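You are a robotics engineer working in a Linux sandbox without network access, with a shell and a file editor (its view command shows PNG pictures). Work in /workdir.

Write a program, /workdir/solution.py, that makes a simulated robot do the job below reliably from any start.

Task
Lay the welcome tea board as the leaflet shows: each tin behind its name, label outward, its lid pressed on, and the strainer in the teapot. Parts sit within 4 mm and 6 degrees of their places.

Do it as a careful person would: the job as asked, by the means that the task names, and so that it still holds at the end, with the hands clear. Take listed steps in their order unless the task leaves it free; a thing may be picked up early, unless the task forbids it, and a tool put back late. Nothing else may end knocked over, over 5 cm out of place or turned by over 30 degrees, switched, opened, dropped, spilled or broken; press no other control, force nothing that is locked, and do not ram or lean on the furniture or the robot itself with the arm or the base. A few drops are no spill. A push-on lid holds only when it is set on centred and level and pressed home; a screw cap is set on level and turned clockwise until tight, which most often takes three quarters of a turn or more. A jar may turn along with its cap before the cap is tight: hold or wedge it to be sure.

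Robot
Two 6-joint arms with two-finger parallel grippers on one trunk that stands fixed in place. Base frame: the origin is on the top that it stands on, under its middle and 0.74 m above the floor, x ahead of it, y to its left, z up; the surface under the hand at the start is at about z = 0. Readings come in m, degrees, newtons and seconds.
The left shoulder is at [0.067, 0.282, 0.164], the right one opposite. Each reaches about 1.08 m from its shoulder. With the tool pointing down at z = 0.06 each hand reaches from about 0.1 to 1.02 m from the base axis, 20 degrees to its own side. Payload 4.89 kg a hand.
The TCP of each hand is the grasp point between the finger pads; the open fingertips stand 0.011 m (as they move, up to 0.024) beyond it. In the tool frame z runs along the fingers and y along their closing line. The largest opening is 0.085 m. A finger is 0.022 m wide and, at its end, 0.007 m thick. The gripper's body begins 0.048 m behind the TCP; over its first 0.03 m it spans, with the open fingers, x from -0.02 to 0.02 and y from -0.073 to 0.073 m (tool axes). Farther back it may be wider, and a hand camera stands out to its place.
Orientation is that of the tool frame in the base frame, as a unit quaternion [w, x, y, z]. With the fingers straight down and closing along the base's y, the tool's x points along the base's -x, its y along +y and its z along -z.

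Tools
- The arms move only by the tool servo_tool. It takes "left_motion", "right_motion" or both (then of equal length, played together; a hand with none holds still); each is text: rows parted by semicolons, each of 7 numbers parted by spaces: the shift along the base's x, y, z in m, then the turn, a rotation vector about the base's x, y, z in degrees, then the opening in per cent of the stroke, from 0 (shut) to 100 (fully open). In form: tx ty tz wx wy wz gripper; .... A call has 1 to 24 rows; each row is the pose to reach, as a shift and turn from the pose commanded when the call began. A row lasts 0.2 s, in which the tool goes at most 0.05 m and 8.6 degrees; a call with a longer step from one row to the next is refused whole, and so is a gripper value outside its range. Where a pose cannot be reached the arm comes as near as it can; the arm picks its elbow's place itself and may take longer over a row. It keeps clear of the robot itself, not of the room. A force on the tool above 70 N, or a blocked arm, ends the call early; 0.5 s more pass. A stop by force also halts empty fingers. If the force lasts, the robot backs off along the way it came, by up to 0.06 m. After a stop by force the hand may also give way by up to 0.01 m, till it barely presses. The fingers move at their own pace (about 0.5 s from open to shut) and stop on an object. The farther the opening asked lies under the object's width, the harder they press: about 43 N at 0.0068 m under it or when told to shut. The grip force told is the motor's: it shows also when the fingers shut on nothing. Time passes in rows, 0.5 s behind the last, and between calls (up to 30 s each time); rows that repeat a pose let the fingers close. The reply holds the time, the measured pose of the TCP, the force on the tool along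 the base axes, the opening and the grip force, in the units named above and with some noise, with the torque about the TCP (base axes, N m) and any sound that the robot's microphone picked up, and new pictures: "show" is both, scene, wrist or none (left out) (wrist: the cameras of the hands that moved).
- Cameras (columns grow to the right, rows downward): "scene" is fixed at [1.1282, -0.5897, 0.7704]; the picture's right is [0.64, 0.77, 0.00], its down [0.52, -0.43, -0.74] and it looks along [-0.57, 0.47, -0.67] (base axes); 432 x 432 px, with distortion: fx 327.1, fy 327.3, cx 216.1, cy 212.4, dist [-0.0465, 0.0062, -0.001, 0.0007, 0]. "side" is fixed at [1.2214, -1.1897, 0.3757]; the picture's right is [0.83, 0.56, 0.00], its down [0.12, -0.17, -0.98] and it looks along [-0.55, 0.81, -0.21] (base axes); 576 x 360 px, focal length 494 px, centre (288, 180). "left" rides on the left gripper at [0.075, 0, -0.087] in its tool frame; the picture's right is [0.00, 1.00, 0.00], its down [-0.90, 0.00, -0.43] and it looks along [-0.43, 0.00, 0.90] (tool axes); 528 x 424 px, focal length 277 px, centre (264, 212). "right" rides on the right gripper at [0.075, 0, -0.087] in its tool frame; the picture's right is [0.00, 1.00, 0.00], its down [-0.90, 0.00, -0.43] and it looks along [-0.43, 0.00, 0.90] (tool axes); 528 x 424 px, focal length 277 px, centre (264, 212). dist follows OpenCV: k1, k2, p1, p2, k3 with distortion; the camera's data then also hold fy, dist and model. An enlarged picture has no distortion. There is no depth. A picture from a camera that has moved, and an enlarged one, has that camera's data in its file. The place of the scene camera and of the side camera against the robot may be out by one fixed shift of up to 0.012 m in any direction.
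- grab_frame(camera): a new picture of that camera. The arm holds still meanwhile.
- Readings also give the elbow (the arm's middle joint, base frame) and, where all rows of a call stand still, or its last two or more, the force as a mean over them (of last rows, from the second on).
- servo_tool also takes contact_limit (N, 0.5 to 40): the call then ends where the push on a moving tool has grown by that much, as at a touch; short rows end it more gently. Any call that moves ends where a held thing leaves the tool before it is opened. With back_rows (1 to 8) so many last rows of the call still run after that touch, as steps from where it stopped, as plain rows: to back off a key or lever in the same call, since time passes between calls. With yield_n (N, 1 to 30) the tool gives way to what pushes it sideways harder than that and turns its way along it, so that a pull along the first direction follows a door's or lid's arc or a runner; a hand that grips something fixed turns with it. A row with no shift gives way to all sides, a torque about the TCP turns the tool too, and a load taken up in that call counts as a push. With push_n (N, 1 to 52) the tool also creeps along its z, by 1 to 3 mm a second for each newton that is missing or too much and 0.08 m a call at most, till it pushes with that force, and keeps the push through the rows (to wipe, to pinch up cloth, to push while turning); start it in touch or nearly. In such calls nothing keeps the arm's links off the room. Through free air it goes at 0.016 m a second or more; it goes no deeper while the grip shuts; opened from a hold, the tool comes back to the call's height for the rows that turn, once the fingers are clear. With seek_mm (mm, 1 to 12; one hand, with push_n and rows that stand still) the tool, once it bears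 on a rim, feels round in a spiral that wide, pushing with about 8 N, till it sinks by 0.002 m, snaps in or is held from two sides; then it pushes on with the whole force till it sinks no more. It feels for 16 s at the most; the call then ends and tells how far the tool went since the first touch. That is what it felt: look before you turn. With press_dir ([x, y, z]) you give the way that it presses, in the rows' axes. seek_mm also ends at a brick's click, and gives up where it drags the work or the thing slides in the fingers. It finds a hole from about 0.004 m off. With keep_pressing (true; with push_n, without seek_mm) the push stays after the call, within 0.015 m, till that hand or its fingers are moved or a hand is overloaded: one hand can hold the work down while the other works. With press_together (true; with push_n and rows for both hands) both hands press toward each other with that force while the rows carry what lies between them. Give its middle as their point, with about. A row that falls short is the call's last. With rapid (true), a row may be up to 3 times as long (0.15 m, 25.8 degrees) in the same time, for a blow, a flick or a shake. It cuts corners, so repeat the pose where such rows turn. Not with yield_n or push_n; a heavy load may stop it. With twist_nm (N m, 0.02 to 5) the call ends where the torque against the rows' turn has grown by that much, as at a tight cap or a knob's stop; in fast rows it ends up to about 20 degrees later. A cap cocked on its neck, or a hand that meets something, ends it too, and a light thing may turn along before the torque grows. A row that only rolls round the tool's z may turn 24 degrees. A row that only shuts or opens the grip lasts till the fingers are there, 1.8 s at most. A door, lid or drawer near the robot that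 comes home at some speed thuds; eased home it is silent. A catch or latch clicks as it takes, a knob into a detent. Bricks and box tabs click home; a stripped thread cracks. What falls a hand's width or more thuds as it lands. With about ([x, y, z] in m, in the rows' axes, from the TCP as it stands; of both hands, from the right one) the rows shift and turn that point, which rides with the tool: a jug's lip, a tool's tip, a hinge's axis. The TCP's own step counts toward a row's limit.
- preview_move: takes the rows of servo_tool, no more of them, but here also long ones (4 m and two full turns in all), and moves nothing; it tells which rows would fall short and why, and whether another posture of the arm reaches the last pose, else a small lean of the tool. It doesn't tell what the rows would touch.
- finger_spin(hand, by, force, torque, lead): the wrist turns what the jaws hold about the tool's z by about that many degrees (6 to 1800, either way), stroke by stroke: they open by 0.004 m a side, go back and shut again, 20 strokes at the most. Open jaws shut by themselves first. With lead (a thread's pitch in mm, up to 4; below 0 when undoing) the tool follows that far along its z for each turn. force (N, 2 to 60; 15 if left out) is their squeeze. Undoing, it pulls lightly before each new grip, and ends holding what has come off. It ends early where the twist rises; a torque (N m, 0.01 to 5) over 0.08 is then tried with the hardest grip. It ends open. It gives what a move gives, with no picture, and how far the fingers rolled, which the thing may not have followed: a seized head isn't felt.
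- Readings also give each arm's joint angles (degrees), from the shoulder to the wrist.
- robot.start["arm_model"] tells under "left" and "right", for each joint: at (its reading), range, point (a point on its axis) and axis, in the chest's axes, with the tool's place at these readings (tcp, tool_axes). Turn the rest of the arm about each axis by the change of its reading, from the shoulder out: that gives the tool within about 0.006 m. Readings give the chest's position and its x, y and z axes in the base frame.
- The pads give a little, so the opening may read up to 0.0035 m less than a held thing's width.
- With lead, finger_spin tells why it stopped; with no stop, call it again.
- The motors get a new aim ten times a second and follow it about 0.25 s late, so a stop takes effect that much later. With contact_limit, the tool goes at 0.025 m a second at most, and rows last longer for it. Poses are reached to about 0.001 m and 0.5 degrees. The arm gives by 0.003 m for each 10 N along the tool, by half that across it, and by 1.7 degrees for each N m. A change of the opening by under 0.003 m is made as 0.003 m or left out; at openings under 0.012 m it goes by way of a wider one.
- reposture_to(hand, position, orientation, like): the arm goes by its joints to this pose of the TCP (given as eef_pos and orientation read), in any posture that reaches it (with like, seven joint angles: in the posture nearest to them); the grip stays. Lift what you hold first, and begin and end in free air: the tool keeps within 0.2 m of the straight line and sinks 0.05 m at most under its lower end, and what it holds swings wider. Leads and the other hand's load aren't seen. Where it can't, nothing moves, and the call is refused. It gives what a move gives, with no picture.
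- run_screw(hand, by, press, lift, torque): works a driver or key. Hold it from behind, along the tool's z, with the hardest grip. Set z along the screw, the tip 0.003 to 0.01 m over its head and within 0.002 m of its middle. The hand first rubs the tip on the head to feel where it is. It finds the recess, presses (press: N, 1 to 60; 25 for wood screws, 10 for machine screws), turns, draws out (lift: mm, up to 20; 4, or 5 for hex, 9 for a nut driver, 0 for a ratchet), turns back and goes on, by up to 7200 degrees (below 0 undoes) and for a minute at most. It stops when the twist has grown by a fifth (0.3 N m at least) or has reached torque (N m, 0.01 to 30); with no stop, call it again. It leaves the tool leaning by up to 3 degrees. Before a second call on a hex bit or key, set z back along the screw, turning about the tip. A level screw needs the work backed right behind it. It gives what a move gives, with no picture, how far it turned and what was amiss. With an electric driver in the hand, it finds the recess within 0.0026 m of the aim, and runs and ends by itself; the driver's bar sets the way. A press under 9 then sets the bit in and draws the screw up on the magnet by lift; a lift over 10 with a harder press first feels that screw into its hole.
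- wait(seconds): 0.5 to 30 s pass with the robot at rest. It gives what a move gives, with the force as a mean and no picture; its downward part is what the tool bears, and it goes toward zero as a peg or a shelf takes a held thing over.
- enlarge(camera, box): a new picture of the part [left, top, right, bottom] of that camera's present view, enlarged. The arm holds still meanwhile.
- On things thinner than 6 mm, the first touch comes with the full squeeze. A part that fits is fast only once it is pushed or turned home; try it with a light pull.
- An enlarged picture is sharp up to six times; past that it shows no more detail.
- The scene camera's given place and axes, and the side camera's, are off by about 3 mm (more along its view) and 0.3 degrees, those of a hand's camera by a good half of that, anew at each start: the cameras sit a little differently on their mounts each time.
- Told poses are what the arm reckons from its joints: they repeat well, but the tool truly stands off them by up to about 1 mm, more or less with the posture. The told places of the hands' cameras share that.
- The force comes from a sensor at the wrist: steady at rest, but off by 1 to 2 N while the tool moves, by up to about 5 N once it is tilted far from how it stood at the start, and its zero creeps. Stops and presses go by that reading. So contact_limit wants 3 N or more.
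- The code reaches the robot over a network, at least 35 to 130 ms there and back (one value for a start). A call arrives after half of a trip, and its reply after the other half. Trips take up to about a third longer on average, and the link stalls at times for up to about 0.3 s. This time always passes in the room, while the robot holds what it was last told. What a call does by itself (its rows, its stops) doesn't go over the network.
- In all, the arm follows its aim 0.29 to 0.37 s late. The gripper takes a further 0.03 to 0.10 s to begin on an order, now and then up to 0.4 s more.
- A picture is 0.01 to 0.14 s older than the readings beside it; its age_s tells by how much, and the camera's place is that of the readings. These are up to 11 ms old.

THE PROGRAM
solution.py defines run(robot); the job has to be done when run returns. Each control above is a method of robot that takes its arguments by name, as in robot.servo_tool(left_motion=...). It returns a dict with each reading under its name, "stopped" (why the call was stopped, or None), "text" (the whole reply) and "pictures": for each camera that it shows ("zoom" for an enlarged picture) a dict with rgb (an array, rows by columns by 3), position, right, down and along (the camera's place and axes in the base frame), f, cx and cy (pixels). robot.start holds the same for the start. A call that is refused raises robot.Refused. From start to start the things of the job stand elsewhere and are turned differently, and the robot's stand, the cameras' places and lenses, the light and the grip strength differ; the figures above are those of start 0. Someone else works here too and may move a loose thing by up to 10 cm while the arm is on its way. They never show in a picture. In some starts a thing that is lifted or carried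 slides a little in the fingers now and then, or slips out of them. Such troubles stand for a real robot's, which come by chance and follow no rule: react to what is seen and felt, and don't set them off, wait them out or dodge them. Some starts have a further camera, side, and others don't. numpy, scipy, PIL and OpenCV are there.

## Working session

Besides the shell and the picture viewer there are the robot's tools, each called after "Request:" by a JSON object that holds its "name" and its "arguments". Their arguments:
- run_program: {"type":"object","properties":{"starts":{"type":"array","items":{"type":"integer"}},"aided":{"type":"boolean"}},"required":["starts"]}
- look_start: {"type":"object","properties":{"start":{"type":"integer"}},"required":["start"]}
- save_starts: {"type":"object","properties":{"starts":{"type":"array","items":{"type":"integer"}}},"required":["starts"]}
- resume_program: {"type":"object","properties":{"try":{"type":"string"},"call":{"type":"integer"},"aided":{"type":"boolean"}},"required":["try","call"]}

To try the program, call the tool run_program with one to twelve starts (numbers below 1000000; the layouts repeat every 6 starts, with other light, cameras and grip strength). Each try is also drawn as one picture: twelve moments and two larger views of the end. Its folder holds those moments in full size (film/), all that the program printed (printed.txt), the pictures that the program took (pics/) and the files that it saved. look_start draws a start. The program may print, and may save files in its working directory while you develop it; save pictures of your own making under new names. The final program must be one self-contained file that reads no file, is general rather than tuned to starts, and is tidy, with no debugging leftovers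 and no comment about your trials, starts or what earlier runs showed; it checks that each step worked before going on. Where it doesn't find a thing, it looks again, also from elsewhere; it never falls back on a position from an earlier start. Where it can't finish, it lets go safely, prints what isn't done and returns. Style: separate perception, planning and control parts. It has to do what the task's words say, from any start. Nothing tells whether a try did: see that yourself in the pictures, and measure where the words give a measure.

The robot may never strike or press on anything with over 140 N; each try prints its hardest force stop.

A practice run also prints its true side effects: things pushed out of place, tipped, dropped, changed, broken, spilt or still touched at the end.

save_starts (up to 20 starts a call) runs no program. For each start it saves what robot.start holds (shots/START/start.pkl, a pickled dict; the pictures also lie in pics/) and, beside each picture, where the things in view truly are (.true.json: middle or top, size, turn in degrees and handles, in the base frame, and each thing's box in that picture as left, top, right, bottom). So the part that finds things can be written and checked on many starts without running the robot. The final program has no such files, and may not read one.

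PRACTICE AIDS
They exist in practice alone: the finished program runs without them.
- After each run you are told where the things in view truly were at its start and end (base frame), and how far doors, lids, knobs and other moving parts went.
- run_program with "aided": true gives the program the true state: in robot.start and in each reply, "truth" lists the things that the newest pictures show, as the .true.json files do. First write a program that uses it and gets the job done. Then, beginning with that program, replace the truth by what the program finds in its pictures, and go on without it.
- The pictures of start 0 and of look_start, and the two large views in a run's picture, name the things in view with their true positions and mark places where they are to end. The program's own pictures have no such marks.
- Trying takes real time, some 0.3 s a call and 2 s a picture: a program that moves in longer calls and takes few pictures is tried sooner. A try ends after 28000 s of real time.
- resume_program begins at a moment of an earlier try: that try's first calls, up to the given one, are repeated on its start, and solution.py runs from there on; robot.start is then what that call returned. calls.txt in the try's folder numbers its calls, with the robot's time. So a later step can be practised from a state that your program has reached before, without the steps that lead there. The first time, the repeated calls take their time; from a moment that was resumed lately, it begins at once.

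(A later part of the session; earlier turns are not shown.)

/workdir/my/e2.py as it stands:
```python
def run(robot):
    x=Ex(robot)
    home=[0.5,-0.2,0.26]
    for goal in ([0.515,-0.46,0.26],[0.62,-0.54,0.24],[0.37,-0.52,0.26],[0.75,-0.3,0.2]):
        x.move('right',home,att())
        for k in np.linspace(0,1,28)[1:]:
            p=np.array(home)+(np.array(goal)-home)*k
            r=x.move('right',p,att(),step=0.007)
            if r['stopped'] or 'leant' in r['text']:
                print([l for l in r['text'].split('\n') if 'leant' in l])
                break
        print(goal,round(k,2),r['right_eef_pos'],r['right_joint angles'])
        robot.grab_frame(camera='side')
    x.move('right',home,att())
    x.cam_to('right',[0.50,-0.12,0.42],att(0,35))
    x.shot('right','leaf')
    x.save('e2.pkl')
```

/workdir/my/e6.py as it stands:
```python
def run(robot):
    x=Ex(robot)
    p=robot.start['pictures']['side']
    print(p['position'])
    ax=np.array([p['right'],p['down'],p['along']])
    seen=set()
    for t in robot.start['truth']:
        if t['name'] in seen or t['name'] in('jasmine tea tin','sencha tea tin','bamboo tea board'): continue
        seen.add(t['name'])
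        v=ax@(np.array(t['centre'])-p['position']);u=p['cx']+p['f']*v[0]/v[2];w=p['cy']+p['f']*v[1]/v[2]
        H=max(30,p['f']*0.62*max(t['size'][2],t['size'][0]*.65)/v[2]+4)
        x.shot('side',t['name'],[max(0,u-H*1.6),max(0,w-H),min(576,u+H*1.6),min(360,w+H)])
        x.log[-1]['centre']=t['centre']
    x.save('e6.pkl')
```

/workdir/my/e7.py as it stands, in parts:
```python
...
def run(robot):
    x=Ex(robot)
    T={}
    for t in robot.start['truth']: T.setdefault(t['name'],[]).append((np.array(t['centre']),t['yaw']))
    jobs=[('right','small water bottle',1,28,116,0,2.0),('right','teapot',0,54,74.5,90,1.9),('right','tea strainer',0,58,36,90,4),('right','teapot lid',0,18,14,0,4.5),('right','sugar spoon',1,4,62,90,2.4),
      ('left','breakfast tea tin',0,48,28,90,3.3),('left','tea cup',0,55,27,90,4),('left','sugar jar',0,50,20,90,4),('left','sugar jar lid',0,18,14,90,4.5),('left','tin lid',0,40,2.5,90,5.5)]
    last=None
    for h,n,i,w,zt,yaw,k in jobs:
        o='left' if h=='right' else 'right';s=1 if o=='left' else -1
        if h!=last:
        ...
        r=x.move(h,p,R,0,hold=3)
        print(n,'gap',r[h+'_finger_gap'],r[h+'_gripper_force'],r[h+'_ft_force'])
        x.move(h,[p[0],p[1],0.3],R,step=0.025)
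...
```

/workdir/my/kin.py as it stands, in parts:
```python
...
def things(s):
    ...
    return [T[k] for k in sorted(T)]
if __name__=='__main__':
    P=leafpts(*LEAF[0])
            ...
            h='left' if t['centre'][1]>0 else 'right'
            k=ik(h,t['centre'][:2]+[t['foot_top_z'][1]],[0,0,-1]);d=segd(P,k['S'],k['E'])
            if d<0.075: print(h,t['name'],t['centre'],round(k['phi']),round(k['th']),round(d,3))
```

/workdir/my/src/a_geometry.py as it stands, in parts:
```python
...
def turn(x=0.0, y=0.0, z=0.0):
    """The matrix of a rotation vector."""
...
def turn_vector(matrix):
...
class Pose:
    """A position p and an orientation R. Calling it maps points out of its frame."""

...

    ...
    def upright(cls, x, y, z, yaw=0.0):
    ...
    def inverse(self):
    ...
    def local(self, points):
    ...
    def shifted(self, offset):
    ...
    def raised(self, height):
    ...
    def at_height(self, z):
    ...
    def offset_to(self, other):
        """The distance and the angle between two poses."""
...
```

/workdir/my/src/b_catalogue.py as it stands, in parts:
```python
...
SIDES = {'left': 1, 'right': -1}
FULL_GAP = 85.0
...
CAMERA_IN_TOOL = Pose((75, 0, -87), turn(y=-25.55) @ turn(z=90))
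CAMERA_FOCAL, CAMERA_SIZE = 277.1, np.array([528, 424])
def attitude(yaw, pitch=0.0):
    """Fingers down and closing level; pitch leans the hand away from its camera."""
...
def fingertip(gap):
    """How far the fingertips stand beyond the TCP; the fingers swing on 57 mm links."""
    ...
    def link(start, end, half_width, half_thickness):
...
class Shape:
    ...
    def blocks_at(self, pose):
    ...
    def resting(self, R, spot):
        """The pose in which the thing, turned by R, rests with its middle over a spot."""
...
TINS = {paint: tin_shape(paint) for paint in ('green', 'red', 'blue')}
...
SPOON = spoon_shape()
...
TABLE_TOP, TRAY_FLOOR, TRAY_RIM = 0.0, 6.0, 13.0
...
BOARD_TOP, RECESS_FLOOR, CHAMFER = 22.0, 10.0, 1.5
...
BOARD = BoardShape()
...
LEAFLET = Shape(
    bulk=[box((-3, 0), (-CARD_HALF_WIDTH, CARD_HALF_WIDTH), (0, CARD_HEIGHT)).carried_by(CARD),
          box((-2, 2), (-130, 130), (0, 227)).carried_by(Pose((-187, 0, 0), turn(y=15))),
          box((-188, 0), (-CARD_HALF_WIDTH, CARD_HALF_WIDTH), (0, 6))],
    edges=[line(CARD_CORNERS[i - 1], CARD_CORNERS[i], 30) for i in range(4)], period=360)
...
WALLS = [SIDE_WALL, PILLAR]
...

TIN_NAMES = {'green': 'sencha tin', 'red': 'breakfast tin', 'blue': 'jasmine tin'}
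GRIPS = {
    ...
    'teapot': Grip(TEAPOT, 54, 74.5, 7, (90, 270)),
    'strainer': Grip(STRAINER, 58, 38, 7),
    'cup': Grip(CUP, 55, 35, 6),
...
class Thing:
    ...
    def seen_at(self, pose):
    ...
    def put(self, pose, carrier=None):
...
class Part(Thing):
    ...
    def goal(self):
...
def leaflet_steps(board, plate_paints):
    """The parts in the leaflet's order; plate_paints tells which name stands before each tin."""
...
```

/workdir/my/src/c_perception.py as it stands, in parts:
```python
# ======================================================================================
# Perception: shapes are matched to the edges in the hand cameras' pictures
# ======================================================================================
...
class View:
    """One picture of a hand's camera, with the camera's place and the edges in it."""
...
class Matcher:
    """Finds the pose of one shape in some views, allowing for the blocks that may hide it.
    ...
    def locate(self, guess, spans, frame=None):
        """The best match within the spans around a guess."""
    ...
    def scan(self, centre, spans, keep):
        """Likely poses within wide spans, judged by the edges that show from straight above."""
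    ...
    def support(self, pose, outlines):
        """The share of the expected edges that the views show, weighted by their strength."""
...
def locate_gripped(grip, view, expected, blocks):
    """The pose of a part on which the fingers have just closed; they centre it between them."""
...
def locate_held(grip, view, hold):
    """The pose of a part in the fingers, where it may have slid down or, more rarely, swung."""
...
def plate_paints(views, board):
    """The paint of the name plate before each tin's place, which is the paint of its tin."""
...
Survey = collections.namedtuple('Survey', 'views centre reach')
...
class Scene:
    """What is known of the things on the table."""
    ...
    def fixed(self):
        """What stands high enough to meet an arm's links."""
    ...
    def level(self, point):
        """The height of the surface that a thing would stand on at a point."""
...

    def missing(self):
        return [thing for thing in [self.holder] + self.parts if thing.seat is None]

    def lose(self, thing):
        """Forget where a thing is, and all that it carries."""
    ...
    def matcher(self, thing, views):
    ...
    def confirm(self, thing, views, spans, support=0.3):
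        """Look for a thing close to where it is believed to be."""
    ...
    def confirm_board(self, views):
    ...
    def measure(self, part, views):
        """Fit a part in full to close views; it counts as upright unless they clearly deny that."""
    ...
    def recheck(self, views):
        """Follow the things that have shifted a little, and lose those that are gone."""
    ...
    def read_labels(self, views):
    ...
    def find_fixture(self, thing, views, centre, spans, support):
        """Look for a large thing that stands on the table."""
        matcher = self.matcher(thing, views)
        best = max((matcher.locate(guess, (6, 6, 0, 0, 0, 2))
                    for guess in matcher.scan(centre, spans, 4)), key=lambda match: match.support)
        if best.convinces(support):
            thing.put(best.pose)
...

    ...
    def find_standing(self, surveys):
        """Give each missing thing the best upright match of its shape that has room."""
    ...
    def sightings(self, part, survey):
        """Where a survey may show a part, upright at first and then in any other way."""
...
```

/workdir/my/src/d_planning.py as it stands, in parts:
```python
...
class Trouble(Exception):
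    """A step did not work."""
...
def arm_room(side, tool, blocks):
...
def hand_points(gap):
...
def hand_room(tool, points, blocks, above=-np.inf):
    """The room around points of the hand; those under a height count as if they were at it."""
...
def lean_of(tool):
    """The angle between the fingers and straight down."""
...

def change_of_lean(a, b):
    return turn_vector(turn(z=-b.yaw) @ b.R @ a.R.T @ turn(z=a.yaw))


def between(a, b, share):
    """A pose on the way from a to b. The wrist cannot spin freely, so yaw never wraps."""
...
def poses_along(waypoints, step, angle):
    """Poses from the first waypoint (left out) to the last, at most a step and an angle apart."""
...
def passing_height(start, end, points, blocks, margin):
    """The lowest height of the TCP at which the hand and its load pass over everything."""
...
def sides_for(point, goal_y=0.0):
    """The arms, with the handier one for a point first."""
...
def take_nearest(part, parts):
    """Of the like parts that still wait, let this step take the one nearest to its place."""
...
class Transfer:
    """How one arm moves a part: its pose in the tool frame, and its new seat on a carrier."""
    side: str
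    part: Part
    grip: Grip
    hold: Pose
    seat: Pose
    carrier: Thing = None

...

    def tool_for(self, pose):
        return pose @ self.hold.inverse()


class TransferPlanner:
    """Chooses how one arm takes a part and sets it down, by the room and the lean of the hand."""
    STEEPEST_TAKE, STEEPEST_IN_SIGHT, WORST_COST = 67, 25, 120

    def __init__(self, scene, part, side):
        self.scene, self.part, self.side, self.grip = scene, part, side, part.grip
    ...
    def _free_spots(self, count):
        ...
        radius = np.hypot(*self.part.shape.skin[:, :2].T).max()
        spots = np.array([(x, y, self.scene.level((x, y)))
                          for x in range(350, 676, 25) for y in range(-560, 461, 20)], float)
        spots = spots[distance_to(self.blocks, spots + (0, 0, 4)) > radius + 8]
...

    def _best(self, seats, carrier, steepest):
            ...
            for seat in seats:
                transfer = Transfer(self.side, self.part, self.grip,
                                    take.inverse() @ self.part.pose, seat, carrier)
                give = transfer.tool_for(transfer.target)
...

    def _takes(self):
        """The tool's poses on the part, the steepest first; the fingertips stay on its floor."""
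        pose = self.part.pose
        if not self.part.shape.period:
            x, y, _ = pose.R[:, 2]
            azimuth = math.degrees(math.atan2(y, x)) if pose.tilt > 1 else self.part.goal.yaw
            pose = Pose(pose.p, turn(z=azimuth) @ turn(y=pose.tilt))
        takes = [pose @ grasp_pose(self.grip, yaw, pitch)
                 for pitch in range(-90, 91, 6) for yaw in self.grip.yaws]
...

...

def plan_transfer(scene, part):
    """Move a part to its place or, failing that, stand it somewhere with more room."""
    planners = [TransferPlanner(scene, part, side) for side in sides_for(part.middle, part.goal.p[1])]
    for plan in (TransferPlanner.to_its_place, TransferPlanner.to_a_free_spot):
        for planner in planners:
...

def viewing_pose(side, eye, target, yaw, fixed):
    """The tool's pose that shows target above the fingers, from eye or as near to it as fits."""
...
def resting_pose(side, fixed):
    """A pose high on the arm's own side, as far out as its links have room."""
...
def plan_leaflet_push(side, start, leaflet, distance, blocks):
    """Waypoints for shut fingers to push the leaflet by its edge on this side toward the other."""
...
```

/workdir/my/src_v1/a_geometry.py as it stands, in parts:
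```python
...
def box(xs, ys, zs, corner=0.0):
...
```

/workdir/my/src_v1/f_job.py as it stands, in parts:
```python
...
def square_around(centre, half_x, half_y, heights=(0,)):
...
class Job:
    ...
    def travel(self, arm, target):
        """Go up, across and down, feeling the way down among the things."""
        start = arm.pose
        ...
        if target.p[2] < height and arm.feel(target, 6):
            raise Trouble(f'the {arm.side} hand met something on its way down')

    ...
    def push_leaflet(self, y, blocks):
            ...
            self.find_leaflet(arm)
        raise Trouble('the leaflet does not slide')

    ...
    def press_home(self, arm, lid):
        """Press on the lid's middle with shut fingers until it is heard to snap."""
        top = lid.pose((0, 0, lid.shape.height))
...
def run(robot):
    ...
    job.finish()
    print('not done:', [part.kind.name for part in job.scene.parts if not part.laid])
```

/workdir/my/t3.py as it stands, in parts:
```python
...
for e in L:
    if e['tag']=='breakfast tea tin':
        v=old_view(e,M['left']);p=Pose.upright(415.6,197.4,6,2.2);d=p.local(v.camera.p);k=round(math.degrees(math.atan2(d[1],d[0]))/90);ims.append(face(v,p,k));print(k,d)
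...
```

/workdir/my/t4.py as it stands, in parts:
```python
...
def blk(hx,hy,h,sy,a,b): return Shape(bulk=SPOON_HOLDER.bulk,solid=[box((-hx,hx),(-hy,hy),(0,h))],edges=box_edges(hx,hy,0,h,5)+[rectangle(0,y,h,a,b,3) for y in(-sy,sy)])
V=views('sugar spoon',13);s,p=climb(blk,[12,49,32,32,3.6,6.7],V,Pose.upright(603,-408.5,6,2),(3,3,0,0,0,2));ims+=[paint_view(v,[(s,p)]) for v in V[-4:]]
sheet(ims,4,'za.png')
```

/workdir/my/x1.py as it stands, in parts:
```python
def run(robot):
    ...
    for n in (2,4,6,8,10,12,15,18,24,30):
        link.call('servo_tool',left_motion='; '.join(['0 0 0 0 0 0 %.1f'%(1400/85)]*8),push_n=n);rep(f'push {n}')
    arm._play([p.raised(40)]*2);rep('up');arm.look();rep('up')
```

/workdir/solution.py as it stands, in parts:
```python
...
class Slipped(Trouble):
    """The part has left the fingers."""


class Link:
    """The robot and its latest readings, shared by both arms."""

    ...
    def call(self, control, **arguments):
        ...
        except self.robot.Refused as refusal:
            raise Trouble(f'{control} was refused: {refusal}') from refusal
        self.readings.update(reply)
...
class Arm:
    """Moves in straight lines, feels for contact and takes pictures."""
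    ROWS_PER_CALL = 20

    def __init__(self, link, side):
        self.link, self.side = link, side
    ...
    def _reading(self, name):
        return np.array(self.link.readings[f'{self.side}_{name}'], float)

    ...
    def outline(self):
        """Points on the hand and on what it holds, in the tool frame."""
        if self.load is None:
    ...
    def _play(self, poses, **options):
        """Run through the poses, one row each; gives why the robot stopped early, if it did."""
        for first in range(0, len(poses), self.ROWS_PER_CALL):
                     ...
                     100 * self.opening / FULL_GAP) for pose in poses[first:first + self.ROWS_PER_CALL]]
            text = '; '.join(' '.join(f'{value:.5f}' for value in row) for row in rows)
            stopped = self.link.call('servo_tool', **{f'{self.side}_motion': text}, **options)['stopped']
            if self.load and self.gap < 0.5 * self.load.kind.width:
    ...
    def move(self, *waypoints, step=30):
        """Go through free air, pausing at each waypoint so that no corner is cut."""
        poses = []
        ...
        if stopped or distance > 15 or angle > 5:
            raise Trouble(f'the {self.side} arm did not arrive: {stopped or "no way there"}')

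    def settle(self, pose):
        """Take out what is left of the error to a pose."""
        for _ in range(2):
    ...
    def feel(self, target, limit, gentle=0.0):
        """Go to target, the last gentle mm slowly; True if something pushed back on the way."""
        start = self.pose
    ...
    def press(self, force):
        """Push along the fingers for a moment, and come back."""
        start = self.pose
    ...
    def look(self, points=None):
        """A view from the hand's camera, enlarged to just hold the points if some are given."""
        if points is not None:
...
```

```bash
cd /workdir/my; cat > src/e_control.py <<'EOF'


# ======================================================================================
# Control: the arms' moves, grips and cameras
# ======================================================================================

class Slipped(Trouble):
    """The part has left the fingers."""


class Link:
    """The robot and its latest readings, shared by both arms."""

    def __init__(self, robot):
        self.robot, self.readings, self.sounds = robot, dict(robot.start), []

    def call(self, control, **arguments):
        try:
            reply = getattr(self.robot, control)(**arguments)
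        except self.robot.Refused as refusal:
            raise Trouble(f'{control} was refused: {refusal}') from refusal
        self.readings.update(reply)
        self.sounds.append(str(reply.get('heard', '')))
        return reply

    def heard(self, sound):
        """Whether the microphone has picked up a sound since this was last asked."""
        sounds, self.sounds = self.sounds, []
        return any(sound in text for text in sounds)


class Arm:
    """Moves in straight lines, feels for contact and takes pictures.

    The fingers keep to opening unless they grip. load is the transfer of the part in them.
    """
    ROWS_PER_CALL = 20

    def __init__(self, link, side):
        self.link, self.side = link, side
        self.opening, self.gripping, self.load = FULL_GAP, False, None
        self.mount = Pose()

    def _reading(self, name):
        return np.array(self.link.readings[f'{self.side}_{name}'], float)

    @property
    def pose(self):
        rotation = Rotation.from_quat(np.roll(self._reading('orientation'), -1))
        return Pose(self._reading('eef_pos') * 1000, rotation.as_matrix())

    @property
    def gap(self):
        return float(self._reading('finger_gap')) * 1000

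    def outline(self):
        """Points on the hand and on what it holds, in the tool frame."""
        if self.load is None:
            return hand_points(round(self.opening))
        return np.vstack([hand_points(round(self.gap)), self.load.hold(self.load.part.shape.skin)])

    def _play(self, poses, **options):
        """Run through the poses, one row each; gives why the robot stopped early, if it did."""
        stroke = 0 if self.gripping else 100 * self.opening / FULL_GAP
        for first in range(0, len(poses), self.ROWS_PER_CALL):
            start = self.pose
            rows = [(*(pose.p - start.p) / 1000, *turn_vector(pose.R @ start.R.T), stroke)
                    for pose in poses[first:first + self.ROWS_PER_CALL]]
            text = '; '.join(' '.join(f'{value:.5f}' for value in row) for row in rows)
            reply = self.link.call('servo_tool', **{f'{self.side}_motion': text}, **options)
            if self.load:
                self._follow_load()
            if reply['stopped']:
                return reply['stopped']
        return None

    def _follow_load(self):
        part = self.load.part
        part.put(self.pose @ self.load.hold)
        if self.gap < self.load.grip.width / 2:
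            self.load = None
            raise Slipped(f'the {part.name} slipped out of the fingers')

    def move(self, *waypoints):
        """Go through free air, pausing at each waypoint so that no corner is cut."""
        poses, target = [], waypoints[-1]
        for a, b in zip((self.pose,) + waypoints, waypoints):
            if max(a.offset_to(b)) > 0.3 or b is target:
                poses += poses_along([a, b], 30, 7) + [b]
        stopped = self._play(poses)
        if not stopped and self.pose.offset_to(target)[0] > 4:
            stopped = self._play(poses_along([self.pose, target], 30, 7) + [target])
        distance, angle = self.pose.offset_to(target)
        if stopped or distance > 15 or angle > 5:
            raise Trouble(f'the {self.side} arm did not arrive: {stopped or "no way there"}')

    def settle(self, pose):
        """Take out what is left of the error to a pose."""
        for _ in range(2):
            distance, angle = self.pose.offset_to(pose)
            if distance > 0.5 or angle > 0.4:
                self.move(pose)

    def feel(self, target, limit, gentle=0.0):
        """Go to target, the last gentle mm slowly; True if something pushed back on the way."""
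        start = self.pose
        distance = start.offset_to(target)[0]
        slow_from = between(start, target, max(0.0, 1 - gentle / (distance + 1e-9)))
        poses = poses_along([start, slow_from], 40, 4) if distance > gentle else []
        poses += poses_along([slow_from, target], max(1.6, gentle / 14), 4) if gentle else []
        return bool(self._play(poses + [target], contact_limit=limit))

    def press(self, force):
        """Push along the fingers for a moment, and come back."""
        start = self.pose
        self._play([start] * 8, push_n=force)
        self.move(start.raised(12))

    def grip(self):
        self.gripping = True
        self._play([self.pose] * 3)

    def let_go(self):
        self.gripping, self.load = False, None
        self._play([self.pose] * 3)

    def look(self, points=None):
        """A view from the hand's camera, enlarged to just hold the points if some are given."""
        frame = None if points is None else self._frame_around(points)
        if frame:
            picture = self.link.call('enlarge', camera=self.side, box=frame)['pictures']['zoom']
        else:
            picture = self.link.call('grab_frame', camera=self.side)['pictures'][self.side]
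        return View(picture, self.pose, self.gap, self.mount)

    def _frame_around(self, points):
        """The part of the picture that holds the points; None if that is nearly all of it."""
        q = (self.pose @ CAMERA_IN_TOOL).local(points)
        pixels = CAMERA_SIZE / 2 + CAMERA_FOCAL * q[:, :2] / np.maximum(q[:, 2:], 20)
        low, high = (np.clip(corner, 0, CAMERA_SIZE) for corner in (pixels.min(0), pixels.max(0)))
        share = max(*(high - low) / CAMERA_SIZE, 0.25)
        if share > 0.94:
            return None
        half = share * CAMERA_SIZE / 2
        middle = np.clip((low + high) / 2, half, CAMERA_SIZE - half)
        return [int(round(value)) for value in (*(middle - half), *(middle + half))]


class Mover:
    """Takes the arms about the scene, one at a time and over the things on the table."""
    CLEAR_HEIGHT = 190

    def __init__(self, robot, scene):
        self.link, self.scene = Link(robot), scene
        self.arms = {side: Arm(self.link, side) for side in SIDES}
        self.active = None

    def use(self, side, more=()):
        """The arm on one side, with the other one out of its way and clear of some more blocks."""
        if self.active is not self.arms[side] or more:
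            self.park(next(arm for arm in self.arms.values() if arm.side != side), more)
        self.active = self.arms[side]
        return self.active

    def park(self, arm, more=()):
        self.travel(arm, resting_pose(arm.side, self.scene.fixed() + list(more)))

    def travel(self, arm, target):
        """Go up, across and down, feeling the way down among the things."""
        start = arm.pose
        if arm.load:
            blocks, margin = self.scene.blocks(arm.load.part), max(22, arm.load.grip.overlap)
        else:
            blocks, margin = self.scene.blocks(), 18
        height = passing_height(start, target, arm.outline(), blocks, margin)
        if arm.load is None and math.dist(start.p[:2], target.p[:2]) > 20:
            height = max(height, self.CLEAR_HEIGHT)
        arm.move(*(pose.at_height(max(pose.p[2], height)) for pose in (start, target)))
        if target.p[2] < height and arm.feel(target, 6):
            raise Trouble(f'the {arm.side} hand met something on its way down')

    def look_at(self, arm, target, offset, yaw=0, points=None):
        self.travel(arm, viewing_pose(arm.side, target + offset, target, yaw, self.scene.fixed()))
        return arm.look(points)
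EOF
rm src/f_job.py
cat > src/f_looking.py <<'EOF'


# ======================================================================================
# Looking around: taking the cameras to where they show what is not known yet
# ======================================================================================

class Lookout:
    """Finds things, and looks again from elsewhere when a view does not show them."""
    TRAY_DISTANCE, AREA_REACH = 370, 220

    def __init__(self, mover, scene):
        self.mover, self.scene = mover, scene

    def find_leaflet(self, arm):
        R, mirror = attitude(0, 40), np.array([1, SIDES[arm.side], 1])
        for eye in ((400, 80, 520), (470, 130, 520), (440, 30, 460)):
            arm.move(Pose(eye * mirror - R @ CAMERA_IN_TOOL.p, R))
            if self.scene.find_fixture(self.scene.leaflet, [arm.look()], Pose((280, 0, 0)),
                                       (90, 200, 0, 0, 0, 20), 0.5):
                return
        raise Trouble('the leaflet is not to be seen')

    def find_board(self, arm):
        for x, y, height in ((460, -60, 480), (520, -140, 420), (520, 60, 420)):
            centre = np.array([x, y, BOARD_TOP])
            view = self.mover.look_at(arm, centre, (0, 0, height),
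                                      points=square_around(centre, 200, 290))
            if self.scene.find_fixture(self.scene.board, [view], Pose((470, -50, 0)),
                                       (130, 200, 0, 0, 0, 30), 0.4):
                return view
        raise Trouble('the board is not to be seen')

    def follow_board(self, arm):
        """The view from where the hand is, if it confirms the board; else find the board anew."""
        view = arm.look()
        if self.scene.confirm_board([view]):
            return view
        self.find_board(arm)
        return None

    def calibrate(self, arm):
        """Learn how the hand's camera sits on its mount, from three views of the board."""
        board = self.scene.board
        for _ in range(3):
            views = [self.find_board(arm)]
            centre = board.pose((0, 0, BOARD_TOP))
            views += [self.mover.look_at(arm, centre, (0, 0, 290), yaw) for yaw in (90, -90)]
            match, correction = Matcher(BOARD, views).calibrate(board.pose)
            if all(Matcher(BOARD, [view]).locate(match.pose, [0] * 6).support > 0.35
                   for view in views):
                board.put(match.pose)
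                arm.mount = arm.mount @ correction
                return views
        raise Trouble(f'the {arm.side} camera does not agree with itself')

    def area(self, side):
        """The middle of the table beside the board; side is 1, -1, or 0 for the board's own."""
        return np.array([490, self.scene.board.pose.p[1] + side * self.TRAY_DISTANCE, 0])

    def survey(self, centre, reach):
        arm = self.mover.use(sides_for(centre)[0])
        points, inward = square_around(centre, reach, reach, (0, 60)), -SIDES[arm.side]
        views = [self.mover.look_at(arm, centre - (40, 0, 0), offset, points=points)
                 for offset in ((70, 40 * inward, 520), (190, 80 * inward, 430))]
        return Survey(views, centre, reach)

    def take_stock(self):
        """Find the board, read its names, and find the trays and the parts on them."""
        scene, surveys = self.scene, []
        for side, sign in SIDES.items():
            board_views = self.calibrate(self.mover.use(side))
            survey = self.survey(self.area(sign), self.AREA_REACH)
            scene.find_fixture(scene.trays[side], survey.views, Pose(survey.centre),
                               (100, 100, 0, 0, 0, 30), 0.3)
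            surveys.append(survey)
        scene.parts = leaflet_steps(scene.board, plate_paints(board_views, scene.board.pose))
        scene.find_standing(surveys)

    def search(self, thing):
        """Look for a thing around where it was last, then all over the table; True if found."""
        scene, last_seen = self.scene, thing.last_seen
        areas = [(self.area(side), self.AREA_REACH) for side in (1, -1, 0)]
        if last_seen is not None:
            areas.sort(key=lambda area: math.dist(area[0], last_seen))
            areas.insert(0, (last_seen * (1, 1, 0), 150))
        for centre, reach in areas:
            survey = self.survey(centre, reach)
            scene.recheck(survey.views)
            if thing is scene.holder:
                scene.find_standing([survey])
            else:
                self._follow_up(thing, survey)
            if thing.seat:
                return True
        thing.last_seen = last_seen
        return False

    def _follow_up(self, part, survey):
        for match, carrier in self.scene.sightings(part, survey):
            part.put(match.pose, carrier)
            if self.examine(part):
                return

    def examine(self, part):
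        """Measure a part from three sides and close by; it is lost if that does not show it."""
        scene, arm = self.scene, self.mover.use(sides_for(part.middle)[0])
        views = [self.mover.look_at(arm, part.middle, offset, points=part.corners(20))
                 for offset in ((-20, 120, 270), (-20, -120, 270), (130, 0, 260))]
        if scene.level(part.middle) > TRAY_FLOOR:
            self.follow_board(arm)
        if scene.measure(part, views):
            scene.read_labels(views)
        else:
            scene.lose(part)
        return part.seat is not None

    def read_label(self, tin):
        """Look at one face of a tin after the other until one shows the label."""
        arm = self.mover.use(sides_for(tin.middle)[0])
        for yaw in range(0, 360, 90):
            if not tin.label_seen:
                offset = turn(z=tin.pose.yaw + yaw) @ (170, 0, 300)
                view = self.mover.look_at(arm, tin.pose.p, offset, points=tin.corners(30))
                self.scene.read_labels([view])

    def review(self):
        """Look over the whole board, so that what has left its place is noticed."""
        arm, board = self.mover.active, self.scene.board
        views = [self.find_board(arm)]
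        views.append(self.mover.look_at(arm, board.middle, (180, 0, 330), points=board.corners(30)))
        self.scene.recheck(views)
EOF
cat > src/g_job.py <<'EOF'


# ======================================================================================
# The job
# ======================================================================================

class Handler:
    """Takes a part, carries it and sets it down, checking each step by sight or by touch."""
    SIDESTEPS = [(0, 0), (0, 0)] + [(size * x, size * y) for size in (1.5, 3.5)
                                    for x, y in ((1, 0), (-1, 0), (0, 1), (0, -1))]

    def __init__(self, mover, lookout, scene):
        self.mover, self.lookout, self.scene = mover, lookout, scene

    def move(self, part):
        """Bring a part to its place, or else stand it where it can be taken better."""
        arm, transfer = self.approach(part)
        self.pick_up(arm, transfer)
        if transfer.carrier is None:
            self.put_down(arm, transfer.target)
        else:
            self.set_in_place(arm, transfer)
        if transfer.carrier is None or not looks_down(arm.pose):
            self.lookout.examine(part)
        else:
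            self.inspect(arm, part)

    def approach(self, part):
        """Bring an open hand over a part, and plan anew if the part has shifted meanwhile."""
        scene = self.scene
        watched = scene.holder if part.carrier is scene.holder else part
        for _ in range(3):
            transfer = plan_transfer(scene, part)
            arm = self.mover.use(transfer.side)
            arm.opening = transfer.grip.opening
            self.mover.travel(arm, transfer.tool_over(part.pose))
            view = arm.look(watched.corners(22))
            if not scene.confirm(watched, [view], (12, 12, 0, 0, 0, 8), 0.35):
                scene.lose(watched)
                raise Trouble(f'the {part.name} is not where it was')
            if math.dist(transfer.origin.p, part.pose.p) < 5:
                return arm, transfer
        raise Trouble(f'the {part.name} does not keep still')

    def pick_up(self, arm, transfer):
        part, grip = transfer.part, transfer.grip
        grasp = transfer.tool_for(part.pose)
        arm.settle(transfer.tool_over(part.pose))
        if arm.feel(grasp, 6) and math.dist(arm.pose.p, grasp.p) > 4:
            raise Trouble(f'the fingers met something at the {part.name}')
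        arm.grip()
        if not max(grip.width - 4.5, grip.width / 2) < arm.gap < grip.width + 2.5:
            raise Trouble(f'the fingers closed to {arm.gap:.0f} mm on the {part.name}')
        pose = (arm.pose @ transfer.hold).at_height(part.pose.p[2])
        if part.shape is not SPOON:
            match = locate_gripped(grip, arm.look(part.corners(12)), pose, self.scene.blocks(part))
            if match.support < 0.25:
                raise Trouble(f'the {part.name} is not between the fingers')
            pose = match.pose
        transfer.hold = arm.pose.inverse() @ pose
        arm.load, part.snapped = transfer, False
        arm.feel(arm.pose.raised(35 if part.shape is SPOON else 15), 20)

    def set_in_place(self, arm, transfer):
        """Lower the part into its place by feel; where it sits on a rim, lift it and aim again."""
        part = transfer.part
        depth, allowance = (3, 1.5) if part.snaps else (-8, 3)

        def tool_at(height, aside=(0, 0)):
            tool = transfer.tool_for(transfer.target)
            return tool.shifted(turn(z=tool.yaw) @ (*aside, height))

        for aside in self.SIDESTEPS:
            self.mover.travel(arm, tool_at(part.entry + max(30, transfer.grip.overlap)))
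            if looks_down(arm.pose) and not self.take_aim(arm, transfer):
                continue
            above = tool_at(part.entry + 6, aside)
            if arm.feel(above, 6):
                continue
            arm.settle(above)
            arm.feel(tool_at(depth, aside), 7, gentle=part.entry + 6 - depth)
            if arm.pose.p[2] - tool_at(max(depth, 0)).p[2] < allowance:
                self.release(arm, transfer.target, transfer.carrier)
                return
        raise Trouble(f'the {part.name} does not go into its place')

    def take_aim(self, arm, transfer):
        """Measure the place and the part in the fingers; False if the hand had to go and look."""
        scene, part = self.scene, transfer.part
        view = self.lookout.follow_board(arm)
        if view is None:
            return False
        if part.support is not scene.board:
            if not scene.confirm(part.support, [view], (4, 4, 0, 0, 0, 3)):
                scene.lose(part.support)
                raise Trouble(f'the {part.support.name} is not where it was')
        corners = part.corners(8)
        view = arm.look(np.vstack([corners, corners - (0, 0, transfer.grip.overlap)]))
        match = locate_held(transfer.grip, view, transfer.hold)
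        if match.support < 0.25:
            raise Trouble(f'the {part.name} is not to be seen in the hand')
        transfer.hold = view.tool.inverse() @ match.pose
        return True

    def put_down(self, arm, pose):
        """Carry the load over a pose, if that can be done, and lower it until it bears."""
        transfer = arm.load
        height = max(30, transfer.grip.overlap)
        try:
            self.mover.travel(arm, transfer.tool_for(pose).raised(height))
        except Trouble:
            if arm.load is None:
                raise
        part = transfer.part
        drop = part.pose(part.shape.skin)[:, 2].min() - self.scene.level(part.middle) + 10
        arm.feel(arm.pose.raised(-drop), 5, gentle=40)
        self.release(arm, part.shape.resting(part.pose.R, self.scene.ground(part.middle)))

    @staticmethod
    def release(arm, pose, carrier=None):
        transfer = arm.load
        transfer.part.put(pose, carrier)
        arm.let_go()
        arm.move(arm.pose.at_height(transfer.tool_over(pose).p[2]))

    def inspect(self, arm, part):
        self.lookout.follow_board(arm)
        if not self.scene.confirm(part, [arm.look(part.corners(20))], (5, 5, 4, 0, 0, 6)):
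            self.lookout.examine(part)

    def press_home(self, lid):
        """Press on the lid's middle with shut fingers until it is heard to snap."""
        arm = self.mover.active
        top = lid.pose((0, 0, lid.shape.height))
        touching = Pose(top + (0, 0, fingertip(0)), attitude(arm.pose.yaw))
        arm.opening = 0.0
        self.mover.travel(arm, touching.raised(20))
        for force in (30, 42):
            if not lid.snapped:
                arm.feel(touching.raised(-3), 3, gentle=15)
                arm.press(force)
                lid.snapped = arm.link.heard('snap')
        arm.opening = lid.grip.opening
        arm.move(touching.raised(25))
        if not lid.snapped:
            raise Trouble(f'the {lid.name} was not heard to snap on')


class Job:
    """Works through the leaflet's steps, always on the first one that is not done."""
    EFFORTS, SEARCHES, REVIEWS = 8, 2, 2
    BETWEEN_THE_ARMS = -3
    UNSEEN_THINGS = [box((330, 750), (-600, 500), (0, 150))]

    def __init__(self, robot):
        self.scene = Scene()
        self.mover = Mover(robot, self.scene)
        self.lookout = Lookout(self.mover, self.scene)
        self.handler = Handler(self.mover, self.lookout, self.scene)
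        self.efforts, self.vain_searches = collections.Counter(), collections.Counter()
        self.leaflet_home = None

    def prepare(self):
        """The upper arms would meet the leaflet, unless it stands between them for the time."""
        self.lookout.find_leaflet(self.mover.arms['right'])
        self.leaflet_home = self.scene.leaflet.pose.p[1]
        self.slide_leaflet(self.BETWEEN_THE_ARMS, self.UNSEEN_THINGS)
        self.lookout.take_stock()

    def slide_leaflet(self, y, blocks):
        leaflet = self.scene.leaflet
        for _ in range(4):
            shift = (y - leaflet.pose.p[1]) / leaflet.pose.R[1, 1]
            if abs(shift) < 10:
                return
            side = 'right' if shift > 0 else 'left'
            arm = self.mover.use(side, LEAFLET.blocks_at(leaflet.pose @ Pose((0, shift, 0))))
            start = Pose((470, SIDES[side] * 140, 350), attitude(0, 20))
            way_in, pushed, way_out = plan_leaflet_push(side, start, leaflet.pose, abs(shift),
                                                        WALLS + blocks)
            self.mover.travel(arm, start)
            arm.opening = 0.0
            arm.move(way_in[0])
            if not arm.feel(way_in[1], 6):
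                arm.feel(pushed, 15)
            arm.move(*(pose.shifted(arm.pose.p - pushed.p) for pose in way_out), start)
            arm.opening = FULL_GAP
            self.lookout.find_leaflet(arm)
        raise Trouble('the leaflet does not slide')

    def lay_board(self):
        for _ in range(self.REVIEWS):
            self.lay_parts()
            self.lookout.review()
            if self.next_part() is None:
                return
        self.lay_parts()

    def next_part(self):
        return next((part for part in self.scene.parts
                     if not part.laid and self.efforts[part] < self.EFFORTS
                     and (part.support is self.scene.board or part.support.laid)), None)

    def lay_parts(self):
        while part := self.next_part():
            self.efforts[part] += 1
            if not self.attempt(self.advance, part):
                self.attempt(self.recover, part)

    def attempt(self, step, *parts):
        """Take a step for some parts; False if it ran into trouble."""
        try:
            step(*parts)
        except Trouble as trouble:
            print(f'trouble: {trouble}')
            if isinstance(trouble, Slipped):
                self.scene.lose(trouble.part)
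            return False
        return True

    def advance(self, part):
        """Do what a part needs next. No part is carried while another's place is unknown."""
        for thing in self.scene.missing():
            if thing.seat is None and self.vain_searches[thing] < self.SEARCHES:
                self.vain_searches[thing] += not self.lookout.search(thing)
        take_nearest(part, self.scene.parts)
        if part.carrier is part.support and not part.in_place:
            self.lookout.examine(part)
        if part.seat is None:
            return
        if not part.facing_known and not part.fallen:
            self.lookout.read_label(part)
        if not part.in_place:
            self.handler.move(part)
        if part.in_place and not part.laid:
            self.handler.press_home(part)

    def recover(self, part):
        self.free_hands()
        self.lookout.find_board(self.mover.active)
        if part.seat:
            self.lookout.examine(part)

    def free_hands(self):
        for arm in self.mover.arms.values():
            if arm.load:
                self.attempt(self.handler.put_down, arm, arm.load.origin)
            if arm.gripping:
                arm.let_go()

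    def restore_leaflet(self):
        if self.leaflet_home is not None:
            arm = self.mover.active or self.mover.arms['right']
            self.mover.park(arm)
            self.lookout.find_leaflet(arm)
            blocks = self.scene.blocks(self.scene.leaflet)
            self.slide_leaflet(self.leaflet_home, blocks if self.scene.parts else self.UNSEEN_THINGS)

    def carry_out(self):
        """Gives what is not done."""
        if self.attempt(self.prepare):
            self.attempt(self.lay_board)
        self.attempt(self.free_hands)
        undone = [f'laying the {part.name}' for part in self.scene.parts if not part.laid]
        if not self.scene.parts:
            undone.append('laying the board')
        if not self.attempt(self.restore_leaflet):
            undone.append('putting the leaflet back')
        for arm in self.mover.arms.values():
            self.attempt(self.mover.park, arm)
        return undone


def run(robot):
    undone = Job(robot).carry_out()
    print('not done: ' + ', '.join(undone) if undone else 'the tea board is laid')
EOF
python3 - <<'EOF'
import re
def sub(f,a,b,n=1):
    s=open(f).read(); assert s.count(a)>=1,(f,a); open(f,'w').write(s.replace(a,b,n))
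sub('src/e_control.py','''    """The part has left the fingers."""
''','''    """A part has left the fingers."""

    def __init__(self, part):
        super().__init__(f'the {part.name} slipped out of the fingers')
        self.part = part
''')
sub('src/e_control.py',"raise Slipped(f'the {part.name} slipped out of the fingers')","raise Slipped(part)")
sub('src/g_job.py','''    def attempt(self, step, *parts):
        """Take a step for some parts; False if it ran into trouble."""
        try:
            step(*parts)''','''    def attempt(self, step, *arguments):
        """Take a step; False if it ran into trouble."""
        try:
            step(*arguments)''')
P='src/d_planning.py'
sub(P,'''def change_of_lean(a, b):''','''def looks_down(tool):
    """Whether the hand's camera sees what is under the fingers."""
    return lean_of(tool) < 30


def change_of_lean(a, b):''')
sub(P,'''    """How one arm moves a part: its pose in the tool frame, and its new seat on a carrier."""
    side: str
    part: Part
    grip: Grip
    hold: Pose
''','''    """How one arm moves a part from origin to a seat on a carrier; hold is its pose in the hand."""
    side: str
    part: Part
    grip: Grip
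    origin: Pose
    hold: Pose
''')
sub(P,'''        return pose @ self.hold.inverse()
''','''        return pose @ self.hold.inverse()

    def tool_over(self, pose):
        """Like tool_for, but raised until the open fingers are clear of the part."""
        tool = self.tool_for(pose)
        top = pose(self.part.shape.skin)[:, 2].max()
        return tool.raised(top + 25 - tool(hand_points(self.grip.opening))[:, 2].min())
''')
sub(P,'''                transfer = Transfer(self.side, self.part, self.grip,
                                    take.inverse() @ self.part.pose, seat, carrier)''','''                transfer = Transfer(self.side, self.part, self.grip, self.part.pose,
                                    take.inverse() @ self.part.pose, seat, carrier)''')
sub(P,'''        pose = self.part.pose
        if not self.part.shape.period:
            x, y, _ = pose.R[:, 2]
            azimuth = math.degrees(math.atan2(y, x)) if pose.tilt > 1 else self.part.goal.yaw
            pose = Pose(pose.p, turn(z=azimuth) @ turn(y=pose.tilt))
        takes = [pose @ grasp_pose''','''        takes = [self.part.pose @ grasp_pose''')
sub(P,'''    planners = [TransferPlanner(scene, part, side) for side in sides_for(part.middle, part.goal.p[1])]
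''','''    if not part.shape.period:
        part.seen_at(squared(part.pose, part.goal.yaw))
    planners = [TransferPlanner(scene, part, side)
                for side in sides_for(part.middle, part.goal.p[1])]
''')
sub(P,'''def plan_transfer(scene, part):''','''def squared(pose, yaw):
    """A round thing's pose spun to a yaw or, if it leans, so that its y is level."""
    x, y, _ = pose.R[:, 2]
    azimuth = math.degrees(math.atan2(y, x)) if pose.tilt > 1 else yaw
    return Pose(pose.p, turn(z=azimuth) @ turn(y=pose.tilt * (pose.tilt > 1)))


def plan_transfer(scene, part):''')
C='src/c_perception.py'
sub(C,'''    def missing(self):''','''    def ground(self, point):
        return np.array([point[0], point[1], self.level(point)])

    def missing(self):''')
sub(P,"np.array([(x, y, self.scene.level((x, y)))\n                          for x in range(350, 676, 25) for y in range(-560, 461, 20)], float)","np.array([self.scene.ground((x, y))\n                          for x in range(350, 676, 25) for y in range(-560, 461, 20)])")
sub(C,'''        best = max((matcher.locate(guess, (6, 6, 0, 0, 0, 2))
                    for guess in matcher.scan(centre, spans, 4)), key=lambda match: match.support)
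''','''        guesses = matcher.scan(centre, spans, 4) + ([thing.pose] if thing.seat else [])
        best = max((matcher.locate(guess, (6, 6, 0, 0, 0, 2)) for guess in guesses),
                   key=lambda match: match.support)
''')
for f in ('build.sh','lib.py'):
    s=open(f).read().replace('[a-f]_','[a-g]_');open(f,'w').write(s)
EOF
cat > dbg.py <<'EOF'

# ---------------------------------------------------------------- development only
import pickle as _pk, time as _tm, traceback as _tb
_D={'calls':0,'views':[],'fits':[],'truth':[]};_log=open('dbg.txt','w')
def _say(*a): print(_D['calls'],*a,file=_log,flush=True)
def _f(p): return f"({p.p[0]:.1f},{p.p[1]:.1f},{p.p[2]:.1f}|{p.yaw:.1f},t{p.tilt:.1f})"
def _pp(p): return None if p is None else (p.p,p.R)
def _name(sh):
    for k,v in list(globals().items())+[('TIN_'+k,v) for k,v in TINS.items()]:
        if v is sh and k.split('_')[0].isupper(): return k
_call=Link.call
def _c(self,control,**a):
    _D['calls']+=1
    try: r=_call(self,control,**a)
    except Exception as e: _say('REFUSED',e);raise
    if r.get('truth'): _D['truth'].append((_D['calls'],r['truth']))
    odd=[l for l in r.get('text','').split('\n') if any(w in l for w in('leant','sound','heard','click','thud','short','blocked'))]
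    if odd or (r.get('stopped') and 'changed by as mu' not in r['stopped']): _say('  *',(r.get('stopped') or '')[:150],'|',' / '.join(odd)[:230])
    if control=='servo_tool' and len(a)>1:
        h='left' if 'left_motion' in a else 'right'
        _say('   feel',{k:v for k,v in a.items() if 'motion' not in k},'STOP' if r.get('stopped') else '','z %.1f'%(r[h+'_eef_pos'][2]*1e3),'F',np.round(r[h+'_ft_force'],1),'gap %.1f'%(r[h+'_finger_gap']*1e3))
    return r
Link.call=_c
_vi=View.__init__
def _v(self,picture,tool,gap,mount):
    _vi(self,picture,tool,gap,mount);self.id=_D['calls'];_D['views'].append(dict(id=self.id,tool=_pp(tool),gap=gap,mount=_pp(mount)))
View.__init__=_v
_loc=Matcher.locate
def _l(self,guess,spans,frame=None):
    m=_loc(self,guess,spans,frame);n=_name(self.shape);fr=frame or Pose(guess(self.shape.middle))
    _D['fits'].append(dict(shape=n,call=_D['calls'],views=[v.id for v in self.views],guess=_pp(guess),spans=spans,frame=_pp(frame),blocks=[(_pp(b.pose),b.half,b.corner) for b in self.blocks],pose=_pp(m.pose),support=m.support,paint=m.paint))
    d=np.r_[fr.local(m.pose(guess.local(fr.p))),turn_vector(fr.R.T@m.pose.R@guess.R.T@fr.R)]
    if m.support>.4 or not _D.get('quiet'): _say('  fit',n,_f(m.pose),'d',' '.join(f'{x:.1f}' for x in d),f's{m.support:.2f} p{m.paint:.2f}')
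    return m
Matcher.locate=_l
def _trace(cls,name):
    f=getattr(cls,name)
    def g(self,*a,**k):
        _say(name,*[x.name if isinstance(x,Thing) else x.side if isinstance(x,Arm) else x.part.name if isinstance(x,Transfer) else '' for x in a])
        return f(self,*a,**k)
    setattr(cls,name,g)
for _k,_ns in {Job:('slide_leaflet','advance','recover'),Handler:('pick_up','take_aim','put_down','inspect','press_home'),Lookout:('survey','search','examine','read_label','review','find_board'),Scene:('lose','tumbled')}.items():
    for _n in _ns: _trace(_k,_n)
def _hush(name):
    f=getattr(Scene,name)
    def g(self,*a):
        _D['quiet']=1
        try: return f(self,*a)
        finally: _D['quiet']=0
    setattr(Scene,name,g)
for _n in ('standing','tumbled','find_fixture'): _hush(_n)
_pt=plan_transfer
def plan_transfer(scene,part):
    t0=_tm.process_time();t=_pt(scene,part);a,b=t.tool_for(t.origin),t.tool_for(t.target)
    _say(f'plan {part.name} {t.side} {"place" if t.carrier else "FREE"} {_f(t.origin)}>{_f(t.target)} yaw {a.yaw:.0f}>{b.yaw:.0f} lean {lean_of(a):.0f}>{lean_of(b):.0f} {_tm.process_time()-t0:.1f}s');return t
_rel=Handler.release
def _r(arm,pose,carrier=None):
    _say('release',arm.load.part.name,'short %.1f'%(arm.pose.p[2]-arm.load.tool_for(pose).p[2]));_rel(arm,pose,carrier)
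Handler.release=staticmethod(_r)
_ti=Trouble.__init__
def _t(self,*a): _ti(self,*a);_say('RAISE',*a)
Trouble.__init__=_t
_run=run
def run(robot):
    t=_tm.process_time()
    try: _run(robot)
    except BaseException: _say(_tb.format_exc());raise
    finally: _say('END cpu %.0f'%(_tm.process_time()-t));_pk.dump(_D,open('dbg.pkl','wb'))
EOF
cat > mock.py <<'EOF'
"""plan check on the true layouts"""
from lib import *
import kin
LF=[(294,-79,4.4),(279,-121,0.4),(295,-112,3.7),(285,31,8.4),(278,31,-2.2),(294,-92,4.5)]
NAMES={'small water bottle':'bottle','sencha tea tin':'sencha tin','breakfast tea tin':'breakfast tin','jasmine tea tin':'jasmine tin','tea cup':'cup','tea strainer':'strainer','sugar jar lid':'jar lid','sugar spoon':'spoon'}
def scene(s,ly=-3):
    S=Scene();T=kin.things(s);x,y,a=LF[s];S.leaflet.put(Pose.upright(x,y,0,a)@Pose((0,ly-y,0)))
    def P(t): return Pose.upright(t['centre'][0]*1e3,t['centre'][1]*1e3,t['foot_top_z'][0]*1e3,t['yaw']-90)
    by=collections.defaultdict(list)
    for t in T: by[NAMES.get(t['name'],t['name'])].append(P(t))
    S.board.put(by['bamboo tea board'][0]);S.parts=leaflet_steps(S.board,('green','red','blue'))
    l=by['tin lid'][0];l=Pose.upright(*l.p,by['sencha tin'][0].yaw);by['tin lid']=[l@Pose((0,74*i,0)) for i in range(3)]
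    S.trays['left'].put((l@Pose((-117,74,0))).at_height(0));S.trays['right'].put((by['teapot'][0]@Pose((-21,-1,0))).at_height(0))
    S.holder.put(Pose.upright(*((by['spoon'][0].p+by['spoon'][1].p)/2-(0,0,2)),by['spoon'][0].yaw))
    for p in S.parts: p.put(by[p.name].pop(0),S.holder if p.name=='spoon' else None);p.label_seen=True
    return S
def describe(S,p,t):
    g,e=t.tool_for(t.origin),t.tool_for(t.target);B=S.blocks(p)+WALLS;pts=hand_points(t.grip.opening)
    h=passing_height(g,e,np.vstack([pts,t.hold(p.shape.skin)]),S.blocks(p),max(22,t.grip.overlap))
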